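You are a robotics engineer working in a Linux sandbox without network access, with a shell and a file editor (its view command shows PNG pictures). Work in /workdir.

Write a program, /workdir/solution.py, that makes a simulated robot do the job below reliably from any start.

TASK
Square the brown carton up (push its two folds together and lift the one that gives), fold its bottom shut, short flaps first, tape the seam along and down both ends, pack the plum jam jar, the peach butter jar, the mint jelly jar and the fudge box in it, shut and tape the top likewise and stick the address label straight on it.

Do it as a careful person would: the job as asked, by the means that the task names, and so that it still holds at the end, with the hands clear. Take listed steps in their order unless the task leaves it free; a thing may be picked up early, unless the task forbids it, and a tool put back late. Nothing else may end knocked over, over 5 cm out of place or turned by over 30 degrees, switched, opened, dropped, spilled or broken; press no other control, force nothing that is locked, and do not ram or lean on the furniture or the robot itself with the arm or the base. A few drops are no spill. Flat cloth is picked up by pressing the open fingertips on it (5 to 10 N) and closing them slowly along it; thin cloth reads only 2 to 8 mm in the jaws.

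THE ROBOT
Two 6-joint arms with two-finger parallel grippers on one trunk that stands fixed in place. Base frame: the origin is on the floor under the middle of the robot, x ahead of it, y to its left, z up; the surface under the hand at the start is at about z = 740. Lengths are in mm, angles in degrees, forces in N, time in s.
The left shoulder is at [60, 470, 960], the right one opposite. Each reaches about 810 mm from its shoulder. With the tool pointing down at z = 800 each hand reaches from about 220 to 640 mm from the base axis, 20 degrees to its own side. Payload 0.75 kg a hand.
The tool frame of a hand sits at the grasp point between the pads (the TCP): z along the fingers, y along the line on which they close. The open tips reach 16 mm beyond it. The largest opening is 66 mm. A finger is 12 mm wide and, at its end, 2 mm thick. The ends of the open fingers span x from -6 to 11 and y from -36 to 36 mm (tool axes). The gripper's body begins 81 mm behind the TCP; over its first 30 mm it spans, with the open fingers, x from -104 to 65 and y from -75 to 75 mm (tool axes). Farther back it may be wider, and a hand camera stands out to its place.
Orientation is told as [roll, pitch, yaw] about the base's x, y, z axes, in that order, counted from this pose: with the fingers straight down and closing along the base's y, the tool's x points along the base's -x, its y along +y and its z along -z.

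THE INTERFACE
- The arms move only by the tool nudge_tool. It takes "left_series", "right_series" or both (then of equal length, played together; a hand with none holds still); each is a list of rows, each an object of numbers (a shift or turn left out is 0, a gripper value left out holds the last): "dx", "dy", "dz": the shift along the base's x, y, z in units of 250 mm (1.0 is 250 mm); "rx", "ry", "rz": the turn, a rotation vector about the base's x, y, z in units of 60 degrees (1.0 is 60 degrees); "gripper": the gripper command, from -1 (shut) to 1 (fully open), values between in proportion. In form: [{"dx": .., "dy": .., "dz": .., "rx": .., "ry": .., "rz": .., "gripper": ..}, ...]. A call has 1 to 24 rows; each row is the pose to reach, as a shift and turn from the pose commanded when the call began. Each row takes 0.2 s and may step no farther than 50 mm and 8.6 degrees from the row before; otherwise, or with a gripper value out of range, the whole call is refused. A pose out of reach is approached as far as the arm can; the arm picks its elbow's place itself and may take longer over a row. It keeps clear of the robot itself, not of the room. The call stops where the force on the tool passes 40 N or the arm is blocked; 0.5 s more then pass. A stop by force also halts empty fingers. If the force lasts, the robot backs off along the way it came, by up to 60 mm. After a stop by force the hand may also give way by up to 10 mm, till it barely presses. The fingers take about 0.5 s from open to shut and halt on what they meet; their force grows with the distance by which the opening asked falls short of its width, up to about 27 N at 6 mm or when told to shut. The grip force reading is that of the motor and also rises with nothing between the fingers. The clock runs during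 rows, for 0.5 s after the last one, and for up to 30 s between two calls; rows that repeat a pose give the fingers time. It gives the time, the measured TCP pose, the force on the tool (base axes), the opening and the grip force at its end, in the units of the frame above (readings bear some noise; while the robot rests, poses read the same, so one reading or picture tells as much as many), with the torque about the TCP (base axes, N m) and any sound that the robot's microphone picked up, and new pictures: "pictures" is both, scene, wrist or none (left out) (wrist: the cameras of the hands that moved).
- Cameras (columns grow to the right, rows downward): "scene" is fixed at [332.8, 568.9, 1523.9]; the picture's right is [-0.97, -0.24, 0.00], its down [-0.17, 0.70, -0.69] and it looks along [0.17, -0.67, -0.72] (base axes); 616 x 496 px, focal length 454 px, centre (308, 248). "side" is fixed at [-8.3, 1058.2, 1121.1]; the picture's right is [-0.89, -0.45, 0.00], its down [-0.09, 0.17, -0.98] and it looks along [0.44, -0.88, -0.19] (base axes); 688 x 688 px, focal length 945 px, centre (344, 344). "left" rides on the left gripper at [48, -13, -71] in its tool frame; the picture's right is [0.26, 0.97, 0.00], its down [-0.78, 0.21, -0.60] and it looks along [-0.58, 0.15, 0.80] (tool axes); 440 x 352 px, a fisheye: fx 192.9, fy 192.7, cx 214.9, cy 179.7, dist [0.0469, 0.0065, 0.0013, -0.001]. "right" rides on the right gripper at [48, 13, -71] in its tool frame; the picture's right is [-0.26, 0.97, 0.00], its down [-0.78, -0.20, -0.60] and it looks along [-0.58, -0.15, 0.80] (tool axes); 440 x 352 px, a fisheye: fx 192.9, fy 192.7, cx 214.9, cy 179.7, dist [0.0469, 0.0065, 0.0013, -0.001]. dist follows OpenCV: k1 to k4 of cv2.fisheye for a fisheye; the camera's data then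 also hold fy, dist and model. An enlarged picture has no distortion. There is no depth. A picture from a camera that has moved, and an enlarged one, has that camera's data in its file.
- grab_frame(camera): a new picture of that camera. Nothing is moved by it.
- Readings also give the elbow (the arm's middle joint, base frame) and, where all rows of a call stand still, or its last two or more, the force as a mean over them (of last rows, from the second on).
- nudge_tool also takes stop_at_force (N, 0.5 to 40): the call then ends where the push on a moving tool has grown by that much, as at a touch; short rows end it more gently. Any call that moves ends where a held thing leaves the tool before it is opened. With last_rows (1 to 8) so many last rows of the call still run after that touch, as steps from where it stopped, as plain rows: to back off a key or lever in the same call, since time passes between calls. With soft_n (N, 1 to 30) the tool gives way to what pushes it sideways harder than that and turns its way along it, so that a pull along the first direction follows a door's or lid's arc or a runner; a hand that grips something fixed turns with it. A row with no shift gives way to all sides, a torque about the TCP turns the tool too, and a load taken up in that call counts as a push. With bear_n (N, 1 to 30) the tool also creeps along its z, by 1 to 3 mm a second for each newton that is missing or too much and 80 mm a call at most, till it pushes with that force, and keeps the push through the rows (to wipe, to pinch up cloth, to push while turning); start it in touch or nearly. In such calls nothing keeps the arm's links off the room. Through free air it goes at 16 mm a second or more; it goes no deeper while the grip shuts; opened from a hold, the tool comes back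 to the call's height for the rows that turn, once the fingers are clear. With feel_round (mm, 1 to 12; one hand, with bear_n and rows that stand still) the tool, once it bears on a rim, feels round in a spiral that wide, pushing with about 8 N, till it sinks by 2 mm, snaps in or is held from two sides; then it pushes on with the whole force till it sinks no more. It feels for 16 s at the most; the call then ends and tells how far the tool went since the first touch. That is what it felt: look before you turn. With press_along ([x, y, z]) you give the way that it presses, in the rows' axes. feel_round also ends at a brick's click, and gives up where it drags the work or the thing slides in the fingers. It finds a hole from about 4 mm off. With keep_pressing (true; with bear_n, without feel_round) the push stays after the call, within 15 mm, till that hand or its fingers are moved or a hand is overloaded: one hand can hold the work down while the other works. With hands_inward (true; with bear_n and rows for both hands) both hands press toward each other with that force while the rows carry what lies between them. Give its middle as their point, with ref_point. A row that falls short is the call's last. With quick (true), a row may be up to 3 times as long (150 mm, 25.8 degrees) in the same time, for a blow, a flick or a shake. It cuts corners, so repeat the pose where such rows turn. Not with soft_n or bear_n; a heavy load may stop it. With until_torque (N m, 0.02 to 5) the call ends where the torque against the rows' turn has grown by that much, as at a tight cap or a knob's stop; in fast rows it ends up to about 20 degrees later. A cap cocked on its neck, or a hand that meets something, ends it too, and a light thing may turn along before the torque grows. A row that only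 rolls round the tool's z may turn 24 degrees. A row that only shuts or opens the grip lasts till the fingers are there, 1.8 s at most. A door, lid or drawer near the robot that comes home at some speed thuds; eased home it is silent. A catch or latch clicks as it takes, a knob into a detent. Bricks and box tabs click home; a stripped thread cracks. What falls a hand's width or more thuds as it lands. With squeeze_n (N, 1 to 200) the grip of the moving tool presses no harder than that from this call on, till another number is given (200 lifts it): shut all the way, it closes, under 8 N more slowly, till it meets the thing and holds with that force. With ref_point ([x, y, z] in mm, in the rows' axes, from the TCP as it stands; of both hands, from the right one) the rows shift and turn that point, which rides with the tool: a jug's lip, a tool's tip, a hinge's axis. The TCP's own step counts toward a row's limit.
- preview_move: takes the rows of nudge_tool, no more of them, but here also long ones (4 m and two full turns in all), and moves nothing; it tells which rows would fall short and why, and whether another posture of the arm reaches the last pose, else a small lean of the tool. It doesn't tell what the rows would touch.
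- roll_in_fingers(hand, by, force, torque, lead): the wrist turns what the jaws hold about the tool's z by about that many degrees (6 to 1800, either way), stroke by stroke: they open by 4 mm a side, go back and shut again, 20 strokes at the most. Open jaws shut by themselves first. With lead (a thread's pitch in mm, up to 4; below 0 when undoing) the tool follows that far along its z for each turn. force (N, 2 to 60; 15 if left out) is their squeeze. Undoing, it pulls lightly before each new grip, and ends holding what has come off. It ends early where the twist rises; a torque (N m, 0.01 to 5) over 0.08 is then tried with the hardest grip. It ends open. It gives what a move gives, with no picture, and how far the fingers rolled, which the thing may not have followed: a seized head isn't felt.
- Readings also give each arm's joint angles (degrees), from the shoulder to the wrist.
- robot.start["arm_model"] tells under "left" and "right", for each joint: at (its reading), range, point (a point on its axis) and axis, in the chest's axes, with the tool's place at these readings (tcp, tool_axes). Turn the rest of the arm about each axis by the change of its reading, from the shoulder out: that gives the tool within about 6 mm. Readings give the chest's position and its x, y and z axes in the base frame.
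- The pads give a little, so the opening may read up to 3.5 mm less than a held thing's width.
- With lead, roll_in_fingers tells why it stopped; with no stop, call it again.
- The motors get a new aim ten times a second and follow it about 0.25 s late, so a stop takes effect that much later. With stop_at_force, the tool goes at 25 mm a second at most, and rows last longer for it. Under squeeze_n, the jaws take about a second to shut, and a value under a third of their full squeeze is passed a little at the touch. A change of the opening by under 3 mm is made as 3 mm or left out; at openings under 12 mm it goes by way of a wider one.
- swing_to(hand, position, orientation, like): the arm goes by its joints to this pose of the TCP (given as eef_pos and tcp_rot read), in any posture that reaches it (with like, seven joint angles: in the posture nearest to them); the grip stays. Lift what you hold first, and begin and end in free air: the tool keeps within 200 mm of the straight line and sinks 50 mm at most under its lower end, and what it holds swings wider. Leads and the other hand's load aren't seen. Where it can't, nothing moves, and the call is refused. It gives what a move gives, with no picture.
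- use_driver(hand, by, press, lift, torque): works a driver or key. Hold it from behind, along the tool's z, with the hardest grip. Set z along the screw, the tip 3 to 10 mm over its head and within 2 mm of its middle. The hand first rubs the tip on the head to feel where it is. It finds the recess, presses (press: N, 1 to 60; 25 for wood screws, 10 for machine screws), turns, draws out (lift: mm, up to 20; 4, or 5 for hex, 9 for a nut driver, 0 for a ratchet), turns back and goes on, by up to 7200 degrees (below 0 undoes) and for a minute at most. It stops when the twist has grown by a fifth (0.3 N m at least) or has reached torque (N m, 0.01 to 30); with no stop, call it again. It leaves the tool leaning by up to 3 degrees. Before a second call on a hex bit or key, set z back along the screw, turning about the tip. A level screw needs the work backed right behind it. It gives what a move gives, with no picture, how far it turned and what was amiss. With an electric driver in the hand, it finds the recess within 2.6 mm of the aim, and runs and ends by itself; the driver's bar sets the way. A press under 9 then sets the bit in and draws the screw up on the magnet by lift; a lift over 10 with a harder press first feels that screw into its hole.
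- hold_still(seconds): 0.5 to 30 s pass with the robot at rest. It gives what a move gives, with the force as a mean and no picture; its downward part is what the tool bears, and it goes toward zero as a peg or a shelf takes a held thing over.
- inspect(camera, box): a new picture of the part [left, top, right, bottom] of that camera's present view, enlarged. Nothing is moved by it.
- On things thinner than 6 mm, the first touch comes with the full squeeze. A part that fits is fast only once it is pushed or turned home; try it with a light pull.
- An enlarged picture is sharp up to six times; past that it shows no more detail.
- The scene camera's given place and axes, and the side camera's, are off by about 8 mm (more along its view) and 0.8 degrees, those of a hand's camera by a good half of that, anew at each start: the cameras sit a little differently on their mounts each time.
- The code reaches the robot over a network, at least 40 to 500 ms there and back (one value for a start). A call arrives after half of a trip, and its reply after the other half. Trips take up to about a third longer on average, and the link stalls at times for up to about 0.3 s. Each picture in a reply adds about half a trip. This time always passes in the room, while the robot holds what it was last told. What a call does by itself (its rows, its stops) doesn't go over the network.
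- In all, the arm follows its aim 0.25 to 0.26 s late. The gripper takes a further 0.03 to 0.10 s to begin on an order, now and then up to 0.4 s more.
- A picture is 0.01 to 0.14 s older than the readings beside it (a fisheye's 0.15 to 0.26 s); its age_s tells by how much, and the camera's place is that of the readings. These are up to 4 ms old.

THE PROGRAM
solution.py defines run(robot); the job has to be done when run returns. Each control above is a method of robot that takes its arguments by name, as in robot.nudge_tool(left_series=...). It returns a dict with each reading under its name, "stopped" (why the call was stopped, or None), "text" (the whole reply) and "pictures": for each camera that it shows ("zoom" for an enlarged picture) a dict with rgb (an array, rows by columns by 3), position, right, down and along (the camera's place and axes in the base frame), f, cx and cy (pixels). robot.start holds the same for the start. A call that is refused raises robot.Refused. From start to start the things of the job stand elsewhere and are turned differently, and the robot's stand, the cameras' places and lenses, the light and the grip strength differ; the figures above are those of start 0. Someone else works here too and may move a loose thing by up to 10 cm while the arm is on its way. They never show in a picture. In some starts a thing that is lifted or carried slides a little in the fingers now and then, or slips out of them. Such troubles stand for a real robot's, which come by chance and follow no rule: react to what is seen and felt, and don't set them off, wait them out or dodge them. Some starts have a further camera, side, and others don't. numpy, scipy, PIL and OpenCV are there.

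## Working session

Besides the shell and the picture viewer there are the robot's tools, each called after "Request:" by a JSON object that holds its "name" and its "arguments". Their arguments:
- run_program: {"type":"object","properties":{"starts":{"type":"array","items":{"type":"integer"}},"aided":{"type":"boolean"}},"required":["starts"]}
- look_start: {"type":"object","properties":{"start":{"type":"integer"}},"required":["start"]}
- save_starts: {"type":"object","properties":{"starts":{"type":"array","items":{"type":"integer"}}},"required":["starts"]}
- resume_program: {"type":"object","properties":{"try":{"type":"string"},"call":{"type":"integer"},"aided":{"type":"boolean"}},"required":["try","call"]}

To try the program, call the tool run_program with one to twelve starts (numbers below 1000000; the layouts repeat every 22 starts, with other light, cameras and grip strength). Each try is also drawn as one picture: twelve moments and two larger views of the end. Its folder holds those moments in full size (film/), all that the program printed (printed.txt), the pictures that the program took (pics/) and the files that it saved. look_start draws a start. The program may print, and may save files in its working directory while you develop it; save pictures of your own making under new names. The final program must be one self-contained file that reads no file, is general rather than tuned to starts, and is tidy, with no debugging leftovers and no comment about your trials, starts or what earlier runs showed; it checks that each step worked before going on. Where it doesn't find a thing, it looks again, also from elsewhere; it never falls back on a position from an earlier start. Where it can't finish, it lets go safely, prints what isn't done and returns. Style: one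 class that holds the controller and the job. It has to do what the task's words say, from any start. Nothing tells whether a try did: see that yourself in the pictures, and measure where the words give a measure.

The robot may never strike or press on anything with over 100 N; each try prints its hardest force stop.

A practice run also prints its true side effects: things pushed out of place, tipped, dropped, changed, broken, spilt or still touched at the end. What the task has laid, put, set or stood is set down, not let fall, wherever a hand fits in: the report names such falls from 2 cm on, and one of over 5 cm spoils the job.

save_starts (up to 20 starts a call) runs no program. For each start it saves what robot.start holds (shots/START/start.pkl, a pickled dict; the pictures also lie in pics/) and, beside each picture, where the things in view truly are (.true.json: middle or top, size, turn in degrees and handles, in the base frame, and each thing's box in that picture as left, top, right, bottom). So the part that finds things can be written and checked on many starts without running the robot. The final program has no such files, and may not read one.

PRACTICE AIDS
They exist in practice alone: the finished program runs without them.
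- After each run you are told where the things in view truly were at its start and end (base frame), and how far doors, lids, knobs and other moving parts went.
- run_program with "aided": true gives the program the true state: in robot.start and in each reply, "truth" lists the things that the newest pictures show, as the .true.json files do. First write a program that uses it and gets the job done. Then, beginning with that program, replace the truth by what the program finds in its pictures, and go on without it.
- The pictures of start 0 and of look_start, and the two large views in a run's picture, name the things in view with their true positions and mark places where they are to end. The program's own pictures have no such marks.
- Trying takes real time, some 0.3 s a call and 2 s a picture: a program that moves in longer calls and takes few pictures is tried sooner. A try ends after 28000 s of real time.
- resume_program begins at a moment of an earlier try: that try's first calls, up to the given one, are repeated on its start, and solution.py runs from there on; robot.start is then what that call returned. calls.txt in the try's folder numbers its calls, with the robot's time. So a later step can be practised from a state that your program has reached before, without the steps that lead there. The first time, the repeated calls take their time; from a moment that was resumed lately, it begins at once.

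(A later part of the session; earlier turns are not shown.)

```bash
cd /workdir && ./final && cp -r src old/src_run89 && cat src/n_shut.py src/o_tape.py src/p_label.py
```

```text
1914 lines; longest 109

    # ------------------------------------------------------------------ folding

    def hold_short_flaps(self):
        """Folds both short flaps in; the right hand's open fingers end up one on each."""
        def near(angle, out=0):
            x, z = on_flap(HALF_LENGTH, angle, 45, out)
            return self.at(-x, 18, z - 4, hand(-15, 45), 0)

        def far(angle, out=0):
            x, z = on_flap(HALF_LENGTH, angle, min(52 + angle / 3, 66), out)
            return self.at(x - 33, -14, z - 4, hand(90, 55 + min(angle, 90) / 5, 180), 66)

        for side, (point, rot, opening) in (('left', near(0, 25)), ('right', far(0, 25))):
            self.swing(side, within_reach(side, (point + Z * 70, rot)))
            self.go(side, (point, rot, opening))
        self.settle('left', 'right')
        self.move(left=[near(a) for a in (0, 15, 30, 45, 60, 75, 90, 98)],
                  right=[far(a) for a in (0, 10, 20, 30, 40, 50, 60, 70)], speed=50)
        self.trace('near')
        self.go('right', far(85), far(100), speed=40)
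        self.trace('far')
        self.go('left', near(80), near(70, 30), self.at(-170, 60, 120, hand(-15, 45)), speed=80)
        self.trace('both')

    def left_flap(self, angle, out=0):
        y, z = on_flap(HALF_WIDTH, angle, 56, out)
        return self.at(-20, y, z + 3, HOLDING, 0)

    def right_flap(self, angle, out=0):
        y, z = on_flap(HALF_WIDTH, angle, 54, out)
        return self.at(-62, -y, z + 3, hand(108, 50, 180), 0)

    def fold_long_flaps(self, *sides):
        """Pushes the long flaps on these sides down, till the hands rest on the top."""
        flaps = {side: self.left_flap if side == 'left' else self.right_flap for side in sides}
        for side, flap in flaps.items():
            point, rot, _ = flap(0, 25)
            self.swing(side, within_reach(side, (point + Z * 70, rot)))
            self.go(side, flap(0, 25))
        self.settle(*sides)
        self.move(**{side: [flap(a) for a in (0, 15, 30, 45, 60, 75, 90, 112 if side == 'left' else 105)]
                     for side, flap in flaps.items()}, speed=50)
        self.trace('folded', *sides)
        expect(all(4 < self.give(side) < 32 for side in sides), 'a long flap would not fold')

    def hold_seam(self):
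        """The left hand goes from its flap across the seam and holds both; the right lets go."""
        self.go('left', self.left_flap(75), self.at(-20, 0, 22, HOLDING), self.at(-20, -17, 12, HOLDING),
                self.at(-20, -17, -26, HOLDING), speed=50)
        self.go('right', self.right_flap(80, 20), self.at(-62, -120, 100, hand(108, 50, 180), 50))
        self.trace('hold')
        self.find_carton(self.shape, sides=['right'])
        expect(14 < self.give('left') < 39 and self.bends[1] > 45, 'the long flaps were not held down')

    def shut_top(self):
        """Ends with the left hand across the seam, holding both long flaps."""
        if self.bends[0] < 25:
            self.hold_short_flaps()
            self.fold_long_flaps('left')
            self.shift('right', Z * 100)
        else:
            self.fold_long_flaps('left')
        self.fold_long_flaps('right')
        self.hold_seam()

    def pinch(self, angle, back=0, *opening):
        """The left hand on the near end of the left long flap, which is bent by this angle."""
        x, y, z = Y * HALF_WIDTH + rx(angle) @ vec(-70 - back, 0, 48)
        return self.at(x, y, z, rx(angle) @ hand(0, 8), *opening)

    def turn_carton(self, heading):
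        """Takes the carton by its left long flap to the work place. Gives the flap's angle."""
        (start, yaw), bend = self.things[CARTON], self.bends[0] * (self.bends[0] > 12)
        place, path = self.work_place() + Z * start[2], []
        for t in np.linspace(1, 0, 7):
            self.things[CARTON] = start + (place - start) * t, yaw + (heading - yaw) * t
            path.insert(0, self.pinch(bend))
        point, rot = self.pinch(bend, 70)
        self.swing('left', (point + Z * 40, rot), *path)
        self.go('left', self.pinch(bend, 50, 44 - bend / 4))
        self.settle('left')
        self.go('left', self.pinch(bend), speed=60)
        self.grip('left', 0)
        self.trace('pinched')
        expect(.8 < self.opening('left') < 8, 'the long flap was not gripped')
        self.go('left', *path, speed=60, turn=20)
        self.things[CARTON] = place, heading
        self.trace('turned')
        return bend

    def leave_flap(self, angle):
        self.go('left', self.pinch(angle, 0, 30), self.pinch(angle), self.pinch(angle, 60), speed=50)
        self.shift('left', vec(0, 40, 60), 0)

    def shut_bottom(self):
        """Turns the carton by one long flap, folds the other, then that one, and holds both."""
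        centre, yaw = self.things[CARTON]
        placed = max(math.dist(centre[:2], self.work_place()[:2]) / 3, abs(yaw - SEAM)) < 11 + 2 * self.tries
        if self.bends[0] > 62 or placed and min(self.bends[:2]) > 25:
            self.fold_long_flaps(*SIGN)
            return self.hold_seam()
        if self.tries and max(self.bends[:2]) < 25:
            if yaw > -75:
                self.leave_flap(self.turn_carton(-90))
                self.find_carton('inverted')
            self.crease()
            self.find_carton('inverted')
        bend = self.turn_carton(SEAM)
        self.find_carton('inverted', sides=['right'])
        self.fold_long_flaps('right')
        self.go('left', *[self.pinch(a) for a in (0, 20, 40, 60, 72) if a >= bend], self.pinch(45), speed=50)
        self.trace('rolled')
        self.leave_flap(45)
        self.swing('left', self.at(-20, 90, 110, HOLDING))
        self.go('left', self.left_flap(40, 15), self.left_flap(45), self.left_flap(60), speed=50)
        return self.hold_seam()

    def on_wall(self, k, place, angle, second, lift=0, y=69):
        """Open fingertips on a long wall of the carton, tipped by `angle` from bottom up.

        They hold only while they stand nearly square to the wall, so they ride with it.
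        """
        centre, yaw = place
        c, s = cos_sin(angle)
        axes = rz(yaw) @ ry(-angle)
        middle = vec(*centre[:2], TABLE + 86 * abs(c) + 103 * s + lift)
        return tips_at(middle + axes @ vec(52, k * y, 0 if second else 63),
                       axes @ ry(180 * second) @ hand(-k * 90, 11), 66)

    def flip_place(self):
        """Where the hands have room to set the carton down the right way up."""
        def cost(place):
            hands = [hand_outline(side, self.on_wall(k, place, 180, 1, 0, 80), 66)
                     for side, k in SIGN.items()]
            return (3 * max(0, 12 - self.clearance(np.vstack(hands), [CARTON]))
                    + np.linalg.norm(place[0] - self.work_place()))

        return min(((self.work_place() + (x, y, 0), SEAM + 3) for x in (0, -10, -20)
                    for y in range(-25, 26, 5)), key=cost)

    def tip_over(self, before, after):
        """Squeezes the carton between both hands and gives it a quarter turn."""
        start, place, second = self.find_carton(before, after), self.flip_place(), before == 'lying'
        if self.shape == after:
            return True

        def wall(k, t, lift=0, y=69):
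            between = [a + (b - a) * t for a, b in zip(start, place)]
            return self.on_wall(k, between, 90 * (second + t), second, lift, y)

        for side, k in SIGN.items():
            self.swing(side, wall(k, 0, 60, 110), wall(k, 0), wall(k, .5), wall(k, 1))
        self.both(lambda k: [wall(k, 0, 0, 92)])
        self.settle(*SIGN)
        self.both(lambda k: [wall(k, 0, 3)], speed=30)
        self.trace('squeezed')
        expect(140 < self.span() < 175, 'the carton was not held between the hands')
        grip = np.mean([self.pose(side)[0][2] - wall(k, 0)[0][2] for side, k in SIGN.items()])
        self.both(lambda k: [wall(k, t, 22) for t in np.linspace(0, 1, 7)], speed=70, turn=25)
        self.trace('turned', round(grip, 1))
        self.move(**{side: [self.shifted(side, Z * (wall(k, 1, grip - 2)[0][2] - self.pose(side)[0][2]))]
                     for side, k in SIGN.items()}, speed=30)
        self.trace('set down')
        self.both(lambda k: [wall(k, 1, 0, 88), wall(k, 1, 60, 100), wall(k, 1, 110, 150)], speed=80)
        self.shape, self.things[CARTON] = after, place
        return False

    # ------------------------------------------------------------------ taping

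    def gun_lying(self, raised=0, up=0):
        """The hand on the gun's handle, with the gun lying (0) or stood up on its roller (1).

        While the table bears the roller, the gun's weight can't turn it in the fingers.
        """
        centre, yaw = self.things[GUN]
        end = ROLLER - Z * 29
        axes = rz(yaw - 25 * raised) @ ry(36 * raised**2) @ rx(90 * raised)
        rest = vec(*centre[:2], TABLE + 29 + 13 * math.hypot(*axes[:2, 2]) + up)
        point = rest + rz(yaw) @ (end - GUN_CENTRE) + axes @ (self.gun_grip[0] - end)
        return point, axes @ self.gun_grip[1]

    def grip_gun(self):
        def handle(back=50):
            rot = self.gun_lying(.11)[1]
            return self.gun_lying()[0] - rot[:, 2] * back, rot

        self.gun_grip = GUN_GRIP
        for _ in range(4):
            if self.come_to(GUN, 'right', handle, flipped=True):
                self.go('right', handle(30) + (50,), handle(0), speed=60)
                self.grip('right', 0)
                if self.holds('right', GUN):
                    return
                self.leave_gun()
        raise Mishap('the tape gun could not be gripped')

    def leave_gun(self):
        self.let_go('right', 60)
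        self.shift('right', -130 * self.goal('right')[1][:, 2])

    def shift_gun_place(self, shift):
        self.things[GUN] = self.things[GUN][0] + Y * shift, self.things[GUN][1]
        self.gun_shift += shift

    def widen_gap(self):
        """Slides the gun aside for the time being, where it leaves too little room to work in."""
        low, high = self.gap()
        centre, yaw = self.things[GUN]
        side = rectangle(154, 62, 20) @ rz(yaw).T + (*centre[:2], TABLE)
        shift = 0
        while (high - low + shift < 480
               and self.clearance(side - Y * (shift + 5), (CARTON, GUN)) > 18):
            shift += 5
        if shift > 25:
            self.grip_gun()
            self.shift('right', -Y * shift, speed=40)
            self.shift_gun_place(-shift)
            self.leave_gun()
            self.still_there(GUN, 'right')

    def take_gun(self):
        self.grip_gun()
        self.payload['right'], self.held = .45, (GUN, 'right')
        self.go('right', *[self.gun_lying(t) for t in np.linspace(.2, 1, 9)], turn=25)
        self.go('right', self.gun_lying(1, 30), self.gun_lying(1, self.things[CARTON][0][2] - 660))
        expect(self.holds('right', GUN), 'the tape gun slipped')

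    def put_gun_back(self):
        if self.shape == 'upright':
            self.shift_gun_place(-self.gun_shift)
        self.go('right', self.gun_lying(1, self.things[CARTON][0][2] - 660))
        self.measure_gun()
        self.go('right', self.gun_lying(1, 30))
        self.settle('right', within=3)
        self.go('right', self.gun_lying(1), speed=40)
        self.go('right', *[self.gun_lying(t) for t in np.linspace(.9, .11, 9)], turn=25)
        self.held = None
        self.leave_gun()

    def roller_at(self, x, z, pitch, twist=0):
        """The hand that puts the roller here over the seam; a twist of the wrist presses it on."""
        centre, yaw = self.things[CARTON]
        axes = rz(yaw) @ ry(pitch) @ rx(90)
        point = centre + rz(yaw) @ vec(x, 0, z) + axes @ (self.gun_grip[0] - ROLLER)
        return point, rz(yaw) @ ry(pitch + twist) @ rx(90) @ self.gun_grip[1]

    def roll(self, *places, speed=30):
        self.go('right', *[self.roller_at(*place) for place in places], speed=speed, turn=15)
        self.tape_report(places[-1])

    def roller_push(self):
        """The level force at the roller, along the seam, that would explain the wrist's torque."""
        point, rot = self.pose('right')
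        lever = rot @ self.gun_grip[1].T @ (ROLLER - self.gun_grip[0])
        return self.torque('right') @ rz(self.things[CARTON][1])[:, 1] / lever[2] * 1000

    def roll_on_wall(self, k, heights, pitch):
        """Rolls along the far (1) or near (-1) end wall, pressing hard enough for the tape to take."""
        free, twist, push = self.roller_push(), 20, 5.7 if k > 0 else 8
        self.roll((k * 116, heights[0], pitch), speed=50)
        for z in heights:
            self.roll((k * 110, z, pitch, k * twist))
            while k * (self.roller_push() - free) < push and twist < 32:
                twist += 4
                self.roll((k * 110, z, pitch, k * twist))
        return k * twist

    def press_on_top(self, x, z, pitch):
        """Rolls to a place on the seam; gives the height to aim at for the right pressure."""
        self.roll((x, z, pitch), speed=40)
        return np.clip(z + self.give('right') - 22, -22, 0)

    def laid(self):
        """The stretches of tape that were heard to come off the roll since it last parted."""
        return ' '.join(self.sounds).split('snap')[-1].count('rip')

    def start_strip(self):
        """Lays the tape up the far end and round onto the top. Gives the height to go on at."""
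        self.roll((160, 100, 50), (155, 80, 68), (150, 55, 84), speed=100)
        self.measure_gun()
        self.roll((145, -45, 84), speed=80)
        self.settle('right', within=3)
        self.sounds = []
        self.roll_on_wall(1, (-45, -32, -20, -6), 84)
        far = self.laid()
        self.roll((116, -6, 84))
        self.measure_gun()
        self.roll((116, 26, 86))
        self.settle('right', within=6)
        if far >= 2:
            self.roll((92, 24, 88))
            z = self.press_on_top(84, 4, 88)
            z = self.press_on_top(76, z, 88)
            z = self.press_on_top(55, z, 88)
            if self.laid() > far:
                return z
            self.roll((55, 55, 86))
        self.roll((150, 55, 84), (160, 100, 50), speed=80)
        raise Mishap('the tape would not take')

    def tape_seam(self):
        """One strip up the far end, along the seam and down the near end. True if it ran unbroken."""
        z = self.start_strip()
        self.trace('! begun', self.laid())
        self.go('left', self.shifted('left', Z * 55), self.at(-20, 50, 40, HOLDING),
                self.at(-20, 50, -26, HOLDING), speed=60)
        self.trace('hold')
        self.sounds = []
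        z = self.press_on_top(-20, z, 86)
        z = self.press_on_top(-75, z, 84)
        self.roll((-100, z, 82), (-128, z + 5, 78))
        top = self.laid()
        self.roll((-132, -14, 40))
        self.measure_gun()
        self.roll((-132, -14, 40))
        self.settle('right', within=3)
        twist = self.roll_on_wall(-1, (-14, -32, -52), 40)
        whole = ' '.join(self.sounds).split('snap')[0].count('rip')
        for pitch in (47, 54, 60, 66):
            self.roll((-110, -52, pitch, twist))
            if self.sounds[-1:] == ['snap']:
                break
        self.roll((-125, -52, 48), (-150, -50, 48), (-150, 50, 48), speed=60)
        self.go('left', self.shifted('left', Z * 70), self.shifted('left', vec(30, 100, 100)))
        self.roll((0, 120, 45), speed=100)
        self.trace('! taped', top, whole)
        return top >= 3 and whole >= top + 2

    def seal(self, shape, shut):
        """Shuts the upper end of the carton and tapes it."""
        centre, yaw = self.find_carton(shape)
        taped = self.locate(TAPES[shape], self.views, centre, (6, 12), [yaw])[0] > .55
        self.trace('! tape', round(self.locate(TAPES[shape], self.views, centre, (6, 12), [yaw])[0], 2))
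        if taped and self.taped == shape:
            return True
        if taped:
            self.bends = np.full(4, 90)
        shut()
        self.take_gun()
        self.taped = shape if self.tape_seam() else None
        self.put_gun_back()
        return False

    # ------------------------------------------------------------------ labelling

    @staticmethod
    def label_corner(heading):
        """Where the fingertips go on the label, so that the fingers keep off the feeder."""
        return vec(min(-49, -38.5 + .15 * heading), 22, 0)

    def label_pinch(self, heading, pitch, up=0, back=0):
        """The left hand on the corner of the label that stands out from the feeder."""
        centre, yaw = self.things[LABEL]
        axes = rz(yaw + 90)
        point = centre + axes @ (self.label_corner(heading) + Z * up - rz(heading) @ X * back)
        return tips_at(point, axes @ hand(heading, pitch, -90))

    def take_label(self):
        """Peels the label off the feeder. Gives the hand's heading against the label's length."""
        def cost(way):
            poses = [self.label_pinch(*way, 0, back) for back in (0, 30)]
            wrists = [point - rot[:, 2] * HAND for point, rot in poses]
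            room = min(max(x - 205, z - 930) for x, _, z in wrists)
            joints = min(joint_room(self.postures('left', pose)[0])
                         for pose in poses + [self.label_pinch(*way, 110, 60)])
            return 4 * max(0, 20 - room) + 5 * max(0, 14 - joints) + abs(way[0] + 70) + 3 * way[1]

        self.search(LABEL, 'left')
        heading, pitch = min(itertools.product(range(-90, -39, 10), (15, 25, 35)), key=cost)
        self.swing('left', self.label_pinch(heading, pitch, 110, 60), self.label_pinch(heading, pitch),
                   self.at(-49, 51, 20, hand(heading, 15, -90)))
        self.go('left', self.label_pinch(heading, pitch, 55, 35) + (24 if pitch < 20 else 30,))
        expect(self.still_there(LABEL, 'left'), 'the label had moved')
        self.go('left', self.label_pinch(heading, pitch, 0, 30))
        self.settle('left')
        self.go('left', self.label_pinch(heading, pitch), speed=30)
        self.grip('left', 0)
        self.trace('label', heading, pitch)
        point, rot = self.goal('left')
        room = np.clip((point - rot[:, 2] * HAND)[0] - 235, 0, 60)
        back = rz(self.things[LABEL][1]) @ -Y * room
        self.go('left', *[self.shifted('left', back * part + Z * up)
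                          for part, up in ((0, 15), (.35, 40), (1, 80), (1, 130))], speed=30)
        return heading

    def stick_label(self):
        """Lays the label on the left top flap, along the seam, and presses it on."""
        centre, yaw = self.find_carton('upright')
        found = self.locate(STUCK, self.views, centre, (50, 60), yaw + np.arange(-110, -69, 10))
        self.trace('! stuck', round(found[0], 2), rz(-yaw) @ (found[1] - centre), found[2] + 90 - yaw)
        if found[0] > LIKENESS[STUCK]:
            return True
        heading = self.take_label()

        def laid(z, pitch, droop):
            return self.at(*self.label_corner(heading) + (0, 27, z), ry(-droop) @ hand(heading, pitch, -90))

        def dab(x, y, z):
            return self.at(x, y, z, hand(90, 60), 50)

        self.swing('right', dab(0, -60, 150)[:2])
        self.go('left', laid(105, 8, 15))
        self.settle('left')
        self.go('left', laid(40, 8, 15), laid(25, 8, 12), laid(14, 12, 5), laid(7, 15, 0), speed=30)
        self.go('right', dab(22, 22, 30))
        self.go('right', dab(22, 22, -6), speed=40)
        self.trace('pressed')
        self.grip('left', 14)
        self.shift('left', -40 * self.goal('left')[1][:, 2], speed=30)
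        self.shift('left', vec(0, 60, 100), 66)
        for x, y in ((22, 57), (22, 5), (-22, 5), (-22, 30), (-22, 57)):
            self.go('right', self.shifted('right', Z * 26), dab(x, y, 20), dab(x, y, -6), speed=70)
        self.shift('right', vec(0, -80, 120), 66)
        return False
```

Request:
{"name": "run_program", "arguments": {"starts": [176,177,178,179,180,181,182,183,184,185,186,187]}}

```text
start 176: the program ran to its end; ended at 1033 s after 681 calls; force stops 0; side effects: none; picture: runs/089_start176/film.png
truly, at the start (base frame, mm): brown carton middle [447.0, 60.0, 742.0], turned -79.0 degrees; plum jam jar middle [674.0, 227.0, 773.0], turned -86.0 degrees; brown carton inside top [406.0, 53.0, 816.0], turned -79.0 degrees; peach butter jar middle [618.0, 63.0, 773.0], turned -141.0 degrees; mint jelly jar middle [595.0, -428.0, 773.0], turned 21.0 degrees; fudge box middle [455.0, -438.0, 760.0], turned -142.0 degrees; address label middle [457.0, 285.0, 815.0], turned -54.0 degrees; brown carton left bottom flap middle [362.0, 72.0, 748.0], turned to 0.0 degrees (shut 90.0, open 0.0); brown carton front bottom flap middle [363.0, 44.0, 742.0], turned to 0.0 degrees (shut 90.0, open 0.0); brown carton back bottom flap middle [391.0, -98.0, 751.0], turned to 0.0 degrees (shut 90.0, open 0.0); brown carton left wall middle [442.0, 88.0, 748.0], turned to 2.0 degrees (shut 90.0, open 0.0); red tape gun middle [439.0, -263.0, 769.0], turned 6.0 degrees; brown carton back wall middle [474.0, -82.0, 751.0], turned to 178.0 degrees (shut 90.0, open 0.0); brown carton left top flap middle [522.0, 103.0, 748.0], turned to 0.0 degrees (shut 90.0, open 0.0); brown carton front top flap middle [531.0, 76.0, 742.0], turned to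 0.0 degrees (shut 90.0, open 0.0); label feeder middle [479.0, 301.0, 777.0], turned -54.0 degrees
truly, at the end (base frame, mm): brown carton middle [376.0, -76.0, 790.0], turned 157.0 degrees; plum jam jar middle [328.0, -19.0, 780.0], turned 135.0 degrees; brown carton inside top [405.0, -7.0, 748.0], turned 157.0 degrees; peach butter jar middle [441.0, -62.0, 780.0], turned -167.0 degrees; mint jelly jar middle [363.0, 50.0, 780.0], turned 101.0 degrees; fudge box middle [419.0, 11.0, 765.0], turned -112.0 degrees; address label middle [416.0, 20.0, 840.0], turned -112.0 degrees; brown carton front top flap middle [390.0, -42.0, 838.0], turned to 90.2 degrees (shut 90.0, open 0.0); brown carton right top flap middle [344.0, 19.0, 834.0], turned to 89.8 degrees (shut 90.0, open 0.0); brown carton back top flap middle [418.0, 28.0, 838.0], turned to 89.9 degrees (shut 90.0, open 0.0); brown carton left top flap middle [464.0, -33.0, 834.0], turned to 89.8 degrees (shut 90.0, open 0.0); brown carton right wall middle [310.0, 33.0, 790.0], turned to 89.1 degrees (shut 90.0, open 0.0); brown carton back wall middle [432.0, 62.0, 790.0], turned to 90.9 degrees (shut 90.0, open 0.0); brown carton left wall middle [498.0, -47.0, 790.0], turned to 89.1 degrees (shut 90.0, open 0.0); red tape gun middle [447.0, -256.0, 769.0], turned -1.0 degrees; brown carton front bottom flap middle [390.0, -42.0, 742.0], turned to 90.0 degrees (shut 90.0, open 0.0)
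truly, parts that move: brown carton left bottom flap turns from 90 (shut) to 0 (open) degrees: 0 at the start, 0 to 160.6 on the way, 89.7 at the end; brown carton front bottom flap turns from 90 (shut) to 0 (open) degrees: 0 at the start, 0 to 91.2 on the way, 90 at the end; brown carton back bottom flap turns from 90 (shut) to 0 (open) degrees: 0 at the start, -0.6 to 90.5 on the way, 90 at the end; brown carton left wall turns from 90 (shut) to 0 (open) degrees: 2 at the start, 2 to 135 on the way, 89.1 at the end; brown carton back wall turns from 90 (shut) to 0 (open) degrees: 178 at the start, 45 to 178 on the way, 90.9 at the end; brown carton left top flap turns from 90 (shut) to 0 (open) degrees: 0 at the start, 0 to 91.3 on the way, 89.8 at the end; brown carton front top flap turns from 90 (shut) to 0 (open) degrees: 0 at the start, -0.1 to 90.3 on the way, 90.2 at the end; brown carton back top flap turns from 90 (shut) to 0 (open) degrees: 0 at the start, 0 to 90.4 on the way, 89.9 at the end
The carton is packed, taped and labelled.

start 177: the program ran to its end; ended at 1016 s after 574 calls; force stops 0; side effects: none; picture: runs/089_start177/film.png
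truly, at the start (base frame, mm): brown carton middle [465.0, 32.0, 742.0], turned -90.0 degrees; plum jam jar middle [465.0, 185.0, 773.0], turned -122.0 degrees; brown carton inside top [423.0, 32.0, 816.0], turned -90.0 degrees; peach butter jar middle [686.0, 249.0, 773.0], turned 137.0 degrees; mint jelly jar middle [575.0, -487.0, 773.0], turned 116.0 degrees; fudge box middle [468.0, -491.0, 760.0], turned -56.0 degrees; address label middle [415.0, 330.0, 815.0], turned -90.0 degrees; brown carton left bottom flap middle [384.0, 60.0, 748.0], turned to 0.0 degrees (shut 90.0, open 0.0); brown carton front bottom flap middle [380.0, 32.0, 742.0], turned to 0.0 degrees (shut 90.0, open 0.0); brown carton left wall middle [465.0, 60.0, 748.0], turned to 2.0 degrees (shut 90.0, open 0.0); brown carton back bottom flap middle [380.0, -112.0, 751.0], turned to 0.0 degrees (shut 90.0, open 0.0); label feeder middle [441.0, 330.0, 777.0], turned -90.0 degrees; brown carton left top flap middle [546.0, 60.0, 748.0], turned to 0.0 degrees (shut 90.0, open 0.0); brown carton right wall middle [465.0, -140.0, 744.0], turned to 2.0 degrees (shut 90.0, open 0.0); brown carton back wall middle [465.0, -112.0, 751.0], turned to 178.0 degrees (shut 90.0, open 0.0); red tape gun middle [489.0, -313.0, 769.0], turned 6.0 degrees
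truly, at the end (base frame, mm): brown carton middle [379.0, -66.0, 790.0], turned 154.0 degrees; plum jam jar middle [337.0, -9.0, 780.0], turned 75.0 degrees; brown carton inside top [411.0, 1.0, 748.0], turned 154.0 degrees; peach butter jar middle [449.0, -59.0, 780.0], turned 79.0 degrees; mint jelly jar middle [372.0, 61.0, 780.0], turned -105.0 degrees; fudge box middle [424.0, 15.0, 765.0], turned 65.0 degrees; address label middle [421.0, 32.0, 840.0], turned -117.0 degrees; brown carton right top flap middle [351.0, 30.0, 834.0], turned to 89.8 degrees (shut 90.0, open 0.0); brown carton front top flap middle [394.0, -33.0, 838.0], turned to 90.1 degrees (shut 90.0, open 0.0); brown carton back top flap middle [425.0, 35.0, 838.0], turned to 89.6 degrees (shut 90.0, open 0.0); brown carton left top flap middle [468.0, -27.0, 834.0], turned to 89.8 degrees (shut 90.0, open 0.0); brown carton right wall middle [318.0, 45.0, 790.0], turned to 89.0 degrees (shut 90.0, open 0.0); brown carton back wall middle [441.0, 69.0, 790.0], turned to 91.0 degrees (shut 90.0, open 0.0); brown carton left wall middle [502.0, -42.0, 790.0], turned to 89.0 degrees (shut 90.0, open 0.0); brown carton back bottom flap middle [425.0, 36.0, 742.0], turned to 90.0 degrees (shut 90.0, open 0.0); label feeder middle [441.0, 330.0, 777.0], turned -90.0 degrees
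truly, parts that move: brown carton left bottom flap turns from 90 (shut) to 0 (open) degrees: 0 at the start, -0.4 to 162.8 on the way, 89.7 at the end; brown carton front bottom flap turns from 90 (shut) to 0 (open) degrees: 0 at the start, 0 to 91.4 on the way, 90 at the end; brown carton left wall turns from 90 (shut) to 0 (open) degrees: 2 at the start, 2 to 135 on the way, 89 at the end; brown carton back bottom flap turns from 90 (shut) to 0 (open) degrees: 0 at the start, -0.3 to 90.7 on the way, 90 at the end; brown carton left top flap turns from 90 (shut) to 0 (open) degrees: 0 at the start, 0 to 98.1 on the way, 89.8 at the end; brown carton right wall turns from 90 (shut) to 0 (open) degrees: 2 at the start, 2 to 135 on the way, 89 at the end; brown carton back wall turns from 90 (shut) to 0 (open) degrees: 178 at the start, 45 to 178 on the way, 91 at the end; brown carton right top flap turns from 90 (shut) to 0 (open) degrees: -0 at the start, -0 to 94 on the way, 89.8 at the end
The carton is packed, taped and labelled.

start 178: the program ran to its end; ended at 996 s after 640 calls; force stops 0; side effects: none; picture: runs/089_start178/film.png
truly, at the start (base frame, mm): brown carton middle [465.0, 82.0, 742.0], turned -90.0 degrees; plum jam jar middle [665.0, 209.0, 773.0], turned -21.0 degrees; brown carton inside top [423.0, 82.0, 816.0], turned -90.0 degrees; peach butter jar middle [664.0, 446.0, 773.0], turned -117.0 degrees; mint jelly jar middle [583.0, -393.0, 773.0], turned -55.0 degrees; fudge box middle [712.0, -365.0, 760.0], turned 94.0 degrees; address label middle [415.0, 380.0, 815.0], turned -90.0 degrees; label feeder middle [441.0, 380.0, 777.0], turned -90.0 degrees; brown carton back bottom flap middle [380.0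, -62.0, 751.0], turned to 0.0 degrees (shut 90.0, open 0.0); brown carton left bottom flap middle [384.0, 110.0, 748.0], turned to 0.0 degrees (shut 90.0, open 0.0); brown carton back wall middle [465.0, -62.0, 751.0], turned to 178.0 degrees (shut 90.0, open 0.0); brown carton front bottom flap middle [380.0, 82.0, 742.0], turned to 0.0 degrees (shut 90.0, open 0.0); brown carton left wall middle [465.0, 110.0, 748.0], turned to 2.0 degrees (shut 90.0, open 0.0); red tape gun middle [489.0, -263.0, 769.0], turned 6.0 degrees; brown carton left top flap middle [546.0, 110.0, 748.0], turned to 0.0 degrees (shut 90.0, open 0.0); brown carton right top flap middle [546.0, -90.0, 744.0], turned to -0.0 degrees (shut 90.0, open 0.0)
truly, at the end (base frame, mm): brown carton middle [386.0, -76.0, 790.0], turned 153.0 degrees; plum jam jar middle [348.0, -17.0, 780.0], turned -152.0 degrees; brown carton inside top [419.0, -10.0, 748.0], turned 153.0 degrees; peach butter jar middle [459.0, -72.0, 780.0], turned -173.0 degrees; mint jelly jar middle [379.0, 53.0, 780.0], turned 25.0 degrees; fudge box middle [429.0, 9.0, 765.0], turned 68.0 degrees; address label middle [431.0, 14.0, 840.0], turned -116.0 degrees; brown carton right top flap middle [360.0, 22.0, 834.0], turned to 89.8 degrees (shut 90.0, open 0.0); brown carton front top flap middle [402.0, -43.0, 838.0], turned to 90.2 degrees (shut 90.0, open 0.0); brown carton back top flap middle [433.0, 26.0, 838.0], turned to 89.6 degrees (shut 90.0, open 0.0); brown carton right wall middle [327.0, 38.0, 790.0], turned to 88.3 degrees (shut 90.0, open 0.0); brown carton left top flap middle [475.0, -39.0, 834.0], turned to 89.8 degrees (shut 90.0, open 0.0); brown carton back wall middle [449.0, 59.0, 790.0], turned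 to 91.7 degrees (shut 90.0, open 0.0); brown carton left wall middle [508.0, -55.0, 790.0], turned to 88.3 degrees (shut 90.0, open 0.0); brown carton front bottom flap middle [402.0, -43.0, 742.0], turned to 90.0 degrees (shut 90.0, open 0.0); brown carton back bottom flap middle [433.0, 26.0, 742.0], turned to 90.0 degrees (shut 90.0, open 0.0)
truly, parts that move: brown carton back bottom flap turns from 90 (shut) to 0 (open) degrees: 0 at the start, 0 to 90.6 on the way, 90 at the end; brown carton left bottom flap turns from 90 (shut) to 0 (open) degrees: 0 at the start, 0 to 172 on the way, 89.7 at the end; brown carton back wall turns from 90 (shut) to 0 (open) degrees: 178 at the start, 45 to 178 on the way, 91.7 at the end; brown carton front bottom flap turns from 90 (shut) to 0 (open) degrees: 0 at the start, 0 to 90.9 on the way, 90 at the end; brown carton left wall turns from 90 (shut) to 0 (open) degrees: 2 at the start, 2 to 135 on the way, 88.3 at the end; brown carton left top flap turns from 90 (shut) to 0 (open) degrees: 0 at the start, -0.4 to 94.8 on the way, 89.8 at the end; brown carton right top flap turns from 90 (shut) to 0 (open) degrees: -0 at the start, -0 to 94.8 on the way, 89.8 at the end; brown carton back top flap turns from 90 (shut) to 0 (open) degrees: 0 at the start, -1.5 to 90.5 on the way, 89.6 at the end
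The carton is packed, taped and labelled.

start 179: the program ran to its end; ended at 939 s after 616 calls; force stops 0; side effects: none; picture: runs/089_start179/film.png
truly, at the start (base frame, mm): brown carton middle [419.0, 161.0, 742.0], turned -101.0 degrees; plum jam jar middle [563.0, 370.0, 773.0], turned 15.0 degrees; brown carton inside top [378.0, 169.0, 816.0], turned -101.0 degrees; peach butter jar middle [584.0, 476.0, 773.0], turned -104.0 degrees; mint jelly jar middle [501.0, -444.0, 773.0], turned -145.0 degrees; fudge box middle [684.0, -348.0, 760.0], turned -18.0 degrees; address label middle [407.0, 449.0, 815.0], turned -56.0 degrees; label feeder middle [428.0, 463.0, 777.0], turned -56.0 degrees; brown carton left bottom flap middle [345.0, 204.0, 748.0], turned to 0.0 degrees (shut 90.0, open 0.0); brown carton left wall middle [424.0, 189.0, 748.0], turned to 2.0 degrees (shut 90.0, open 0.0); brown carton front bottom flap middle [336.0, 177.0, 742.0], turned to 0.0 degrees (shut 90.0, open 0.0); brown carton left top flap middle [504.0, 173.0, 748.0], turned to 0.0 degrees (shut 90.0, open 0.0); brown carton front top flap middle [503.0, 146.0, 742.0], turned to 0.0 degrees (shut 90.0, open 0.0); brown carton back bottom flap middle [309.0, 35.0, 751.0], turned to 0.0 degrees (shut 90.0, open 0.0); brown carton back wall middle [392.0, 19.0, 751.0], turned to 178.0 degrees (shut 90.0, open 0.0); brown carton right bottom flap middle [308.0, 7.0, 744.0], turned to -0.0 degrees (shut 90.0, open 0.0)
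truly, at the end (base frame, mm): brown carton middle [375.0, -78.0, 790.0], turned 158.0 degrees; plum jam jar middle [336.0, -22.0, 780.0], turned -155.0 degrees; brown carton inside top [403.0, -8.0, 748.0], turned 158.0 degrees; peach butter jar middle [448.0, -67.0, 780.0], turned -111.0 degrees; mint jelly jar middle [362.0, 50.0, 780.0], turned -2.0 degrees; fudge box middle [417.0, 9.0, 765.0], turned 68.0 degrees; address label middle [414.0, 15.0, 840.0], turned -112.0 degrees; brown carton right top flap middle [343.0, 14.0, 834.0], turned to 89.8 degrees (shut 90.0, open 0.0); brown carton front top flap middle [389.0, -43.0, 838.0], turned to 90.2 degrees (shut 90.0, open 0.0); brown carton back top flap middle [419.0, 25.0, 838.0], turned to 90.2 degrees (shut 90.0, open 0.0); brown carton left top flap middle [465.0, -32.0, 834.0], turned to 89.8 degrees (shut 90.0, open 0.0); brown carton right wall middle [309.0, 29.0, 790.0], turned to 91.0 degrees (shut 90.0, open 0.0); brown carton back wall middle [433.0, 60.0, 790.0], turned to 89.0 degrees (shut 90.0, open 0.0); red tape gun middle [449.0, -205.0, 769.0], turned 1.0 degrees; brown carton left wall middle [499.0, -46.0, 790.0], turned to 91.0 degrees (shut 90.0, open 0.0); brown carton front bottom flap middle [389.0, -43.0, 742.0], turned to 90.0 degrees (shut 90.0, open 0.0)
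truly, parts that move: brown carton left bottom flap turns from 90 (shut) to 0 (open) degrees: 0 at the start, -0.8 to 161.8 on the way, 89.7 at the end; brown carton left wall turns from 90 (shut) to 0 (open) degrees: 2 at the start, 2 to 135 on the way, 91 at the end; brown carton front bottom flap turns from 90 (shut) to 0 (open) degrees: 0 at the start, -1 to 90.9 on the way, 90 at the end; brown carton left top flap turns from 90 (shut) to 0 (open) degrees: 0 at the start, 0 to 92 on the way, 89.8 at the end; brown carton front top flap turns from 90 (shut) to 0 (open) degrees: 0 at the start, 0 to 90.3 on the way, 90.2 at the end; brown carton back bottom flap turns from 90 (shut) to 0 (open) degrees: 0 at the start, -1.3 to 90.3 on the way, 90 at the end; brown carton back wall turns from 90 (shut) to 0 (open) degrees: 178 at the start, 45 to 178 on the way, 89 at the end; brown carton right bottom flap turns from 90 (shut) to 0 (open) degrees: -0 at the start, -2.8 to 166.6 on the way, 89.7 at the end
The carton is packed, taped and labelled.

start 180: the program ran to its end; ended at 1100 s after 698 calls; force stops 0; side effects: none; picture: runs/089_start180/film.png
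truly, at the start (base frame, mm): plum jam jar middle [569.0, 288.0, 773.0], turned 84.0 degrees; brown carton inside top [369.0, -24.0, 816.0], turned -74.0 degrees; peach butter jar middle [689.0, 328.0, 773.0], turned 153.0 degrees; mint jelly jar middle [727.0, -484.0, 773.0], turned -175.0 degrees; fudge box middle [336.0, -528.0, 760.0], turned -174.0 degrees; address label middle [395.0, 330.0, 815.0], turned -128.0 degrees; brown carton back bottom flap middle [368.0, -175.0, 751.0], turned to 0.0 degrees (shut 90.0, open 0.0); brown carton right bottom flap middle [379.0, -200.0, 744.0], turned to -0.0 degrees (shut 90.0, open 0.0); brown carton back wall middle [450.0, -151.0, 751.0], turned to 178.0 degrees (shut 90.0, open 0.0); brown carton back top flap middle [531.0, -127.0, 751.0], turned to 0.0 degrees (shut 90.0, open 0.0); brown carton front bottom flap middle [328.0, -36.0, 742.0], turned to 0.0 degrees (shut 90.0, open 0.0); brown carton left bottom flap middle [324.0, -8.0, 748.0], turned to 0.0 degrees (shut 90.0, open 0.0); red tape gun middle [439.0, -363.0, 769.0], turned 6.0 degrees; brown carton left wall middle [402.0, 15.0, 748.0], turned to 2.0 degrees (shut 90.0, open 0.0); brown carton front top flap middle [491.0, 12.0, 742.0], turned to 0.0 degrees (shut 90.0, open 0.0); brown carton left top flap middle [480.0, 37.0, 748.0], turned to 0.0 degrees (shut 90.0, open 0.0)
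truly, at the end (base frame, mm): brown carton middle [386.0, -75.0, 790.0], turned 154.0 degrees; plum jam jar middle [346.0, -16.0, 780.0], turned -133.0 degrees; brown carton inside top [419.0, -9.0, 748.0], turned 154.0 degrees; peach butter jar middle [454.0, -67.0, 780.0], turned 97.0 degrees; mint jelly jar middle [378.0, 50.0, 780.0], turned -66.0 degrees; fudge box middle [429.0, 7.0, 765.0], turned 65.0 degrees; address label middle [431.0, 19.0, 840.0], turned -117.0 degrees; brown carton right top flap middle [360.0, 22.0, 834.0], turned to 89.8 degrees (shut 90.0, open 0.0); brown carton front top flap middle [403.0, -42.0, 838.0], turned to 90.2 degrees (shut 90.0, open 0.0); brown carton back top flap middle [432.0, 27.0, 838.0], turned to 89.6 degrees (shut 90.0, open 0.0); brown carton right wall middle [326.0, 38.0, 790.0], turned to 88.2 degrees (shut 90.0, open 0.0); brown carton left top flap middle [475.0, -37.0, 834.0], turned to 89.8 degrees (shut 90.0, open 0.0); brown carton back wall middle [448.0, 60.0, 790.0], turned to 91.8 degrees (shut 90.0, open 0.0); label feeder middle [415.0, 314.0, 777.0], turned -128.0 degrees; brown carton left wall middle [509.0, -53.0, 790.0], turned to 88.2 degrees (shut 90.0, open 0.0); brown carton right bottom flap middle [360.0, 22.0, 745.0], turned to 89.7 degrees (shut 90.0, open 0.0)
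truly, parts that move: brown carton back bottom flap turns from 90 (shut) to 0 (open) degrees: 0 at the start, -0.3 to 90.3 on the way, 90 at the end; brown carton right bottom flap turns from 90 (shut) to 0 (open) degrees: -0 at the start, -0.8 to 168.1 on the way, 89.7 at the end; brown carton back wall turns from 90 (shut) to 0 (open) degrees: 178 at the start, 45 to 178 on the way, 91.8 at the end; brown carton back top flap turns from 90 (shut) to 0 (open) degrees: 0 at the start, -1.5 to 90.5 on the way, 89.6 at the end; brown carton front bottom flap turns from 90 (shut) to 0 (open) degrees: 0 at the start, 0 to 91 on the way, 90 at the end; brown carton left bottom flap turns from 90 (shut) to 0 (open) degrees: 0 at the start, -1.9 to 168.2 on the way, 89.7 at the end; brown carton left wall turns from 90 (shut) to 0 (open) degrees: 2 at the start, 2 to 135 on the way, 88.2 at the end; brown carton front top flap turns from 90 (shut) to 0 (open) degrees: 0 at the start, -0.9 to 90.4 on the way, 90.2 at the end
The carton is packed, taped and labelled.

start 181: the program ran to its end; ended at 1039 s after 660 calls; force stops 0; side effects: none; picture: runs/089_start181/film.png
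truly, at the start (base frame, mm): brown carton middle [465.0, 182.0, 742.0], turned -90.0 degrees; plum jam jar middle [648.0, 325.0, 773.0], turned -102.0 degrees; brown carton inside top [423.0, 182.0, 816.0], turned -90.0 degrees; peach butter jar middle [493.0, 345.0, 773.0], turned -11.0 degrees; mint jelly jar middle [650.0, -309.0, 773.0], turned -155.0 degrees; fudge box middle [527.0, -335.0, 760.0], turned -108.0 degrees; address label middle [415.0, 480.0, 815.0], turned -90.0 degrees; brown carton right bottom flap middle [384.0, 10.0, 744.0], turned to -0.0 degrees (shut 90.0, open 0.0); brown carton back bottom flap middle [380.0, 38.0, 751.0], turned to 0.0 degrees (shut 90.0, open 0.0); brown carton back wall middle [465.0, 38.0, 751.0], turned to 178.0 degrees (shut 90.0, open 0.0); red tape gun middle [489.0, -163.0, 769.0], turned 6.0 degrees; brown carton back top flap middle [550.0, 38.0, 751.0], turned to 0.0 degrees (shut 90.0, open 0.0); brown carton left bottom flap middle [384.0, 210.0, 748.0], turned to 0.0 degrees (shut 90.0, open 0.0); brown carton front bottom flap middle [380.0, 182.0, 742.0], turned to 0.0 degrees (shut 90.0, open 0.0); label feeder middle [441.0, 480.0, 777.0], turned -90.0 degrees; brown carton left wall middle [465.0, 210.0, 748.0], turned to 2.0 degrees (shut 90.0, open 0.0)
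truly, at the end (base frame, mm): brown carton middle [377.0, -45.0, 790.0], turned 156.0 degrees; plum jam jar middle [337.0, 10.0, 780.0], turned 41.0 degrees; brown carton inside top [407.0, 23.0, 748.0], turned 156.0 degrees; peach butter jar middle [444.0, -31.0, 780.0], turned 169.0 degrees; mint jelly jar middle [364.0, 79.0, 780.0], turned -61.0 degrees; fudge box middle [423.0, 45.0, 765.0], turned -114.0 degrees; address label middle [417.0, 47.0, 840.0], turned -114.0 degrees; brown carton right top flap middle [347.0, 51.0, 834.0], turned to 89.8 degrees (shut 90.0, open 0.0); brown carton front top flap middle [392.0, -11.0, 838.0], turned to 90.1 degrees (shut 90.0, open 0.0); brown carton back top flap middle [419.0, 59.0, 838.0], turned to 89.7 degrees (shut 90.0, open 0.0); brown carton right wall middle [313.0, 66.0, 790.0], turned to 88.6 degrees (shut 90.0, open 0.0); brown carton left top flap middle [465.0, -3.0, 834.0], turned to 89.8 degrees (shut 90.0, open 0.0); brown carton back wall middle [434.0, 92.0, 790.0], turned to 91.4 degrees (shut 90.0, open 0.0); brown carton right bottom flap middle [347.0, 51.0, 745.0], turned to 89.7 degrees (shut 90.0, open 0.0); brown carton left wall middle [499.0, -18.0, 790.0], turned to 88.6 degrees (shut 90.0, open 0.0); brown carton back bottom flap middle [419.0, 59.0, 742.0], turned to 90.0 degrees (shut 90.0, open 0.0)
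truly, parts that move: brown carton right bottom flap turns from 90 (shut) to 0 (open) degrees: -0 at the start, -1 to 164.6 on the way, 89.7 at the end; brown carton back bottom flap turns from 90 (shut) to 0 (open) degrees: 0 at the start, -0.1 to 90.5 on the way, 90 at the end; brown carton back wall turns from 90 (shut) to 0 (open) degrees: 178 at the start, 45 to 178 on the way, 91.4 at the end; brown carton back top flap turns from 90 (shut) to 0 (open) degrees: 0 at the start, 0 to 90.6 on the way, 89.7 at the end; brown carton left bottom flap turns from 90 (shut) to 0 (open) degrees: 0 at the start, -0.3 to 166.6 on the way, 89.7 at the end; brown carton front bottom flap turns from 90 (shut) to 0 (open) degrees: 0 at the start, 0 to 91 on the way, 90 at the end; brown carton left wall turns from 90 (shut) to 0 (open) degrees: 2 at the start, 2 to 135 on the way, 88.6 at the end; brown carton left top flap turns from 90 (shut) to 0 (open) degrees: 0 at the start, 0 to 96.2 on the way, 89.8 at the end
The carton is packed, taped and labelled.

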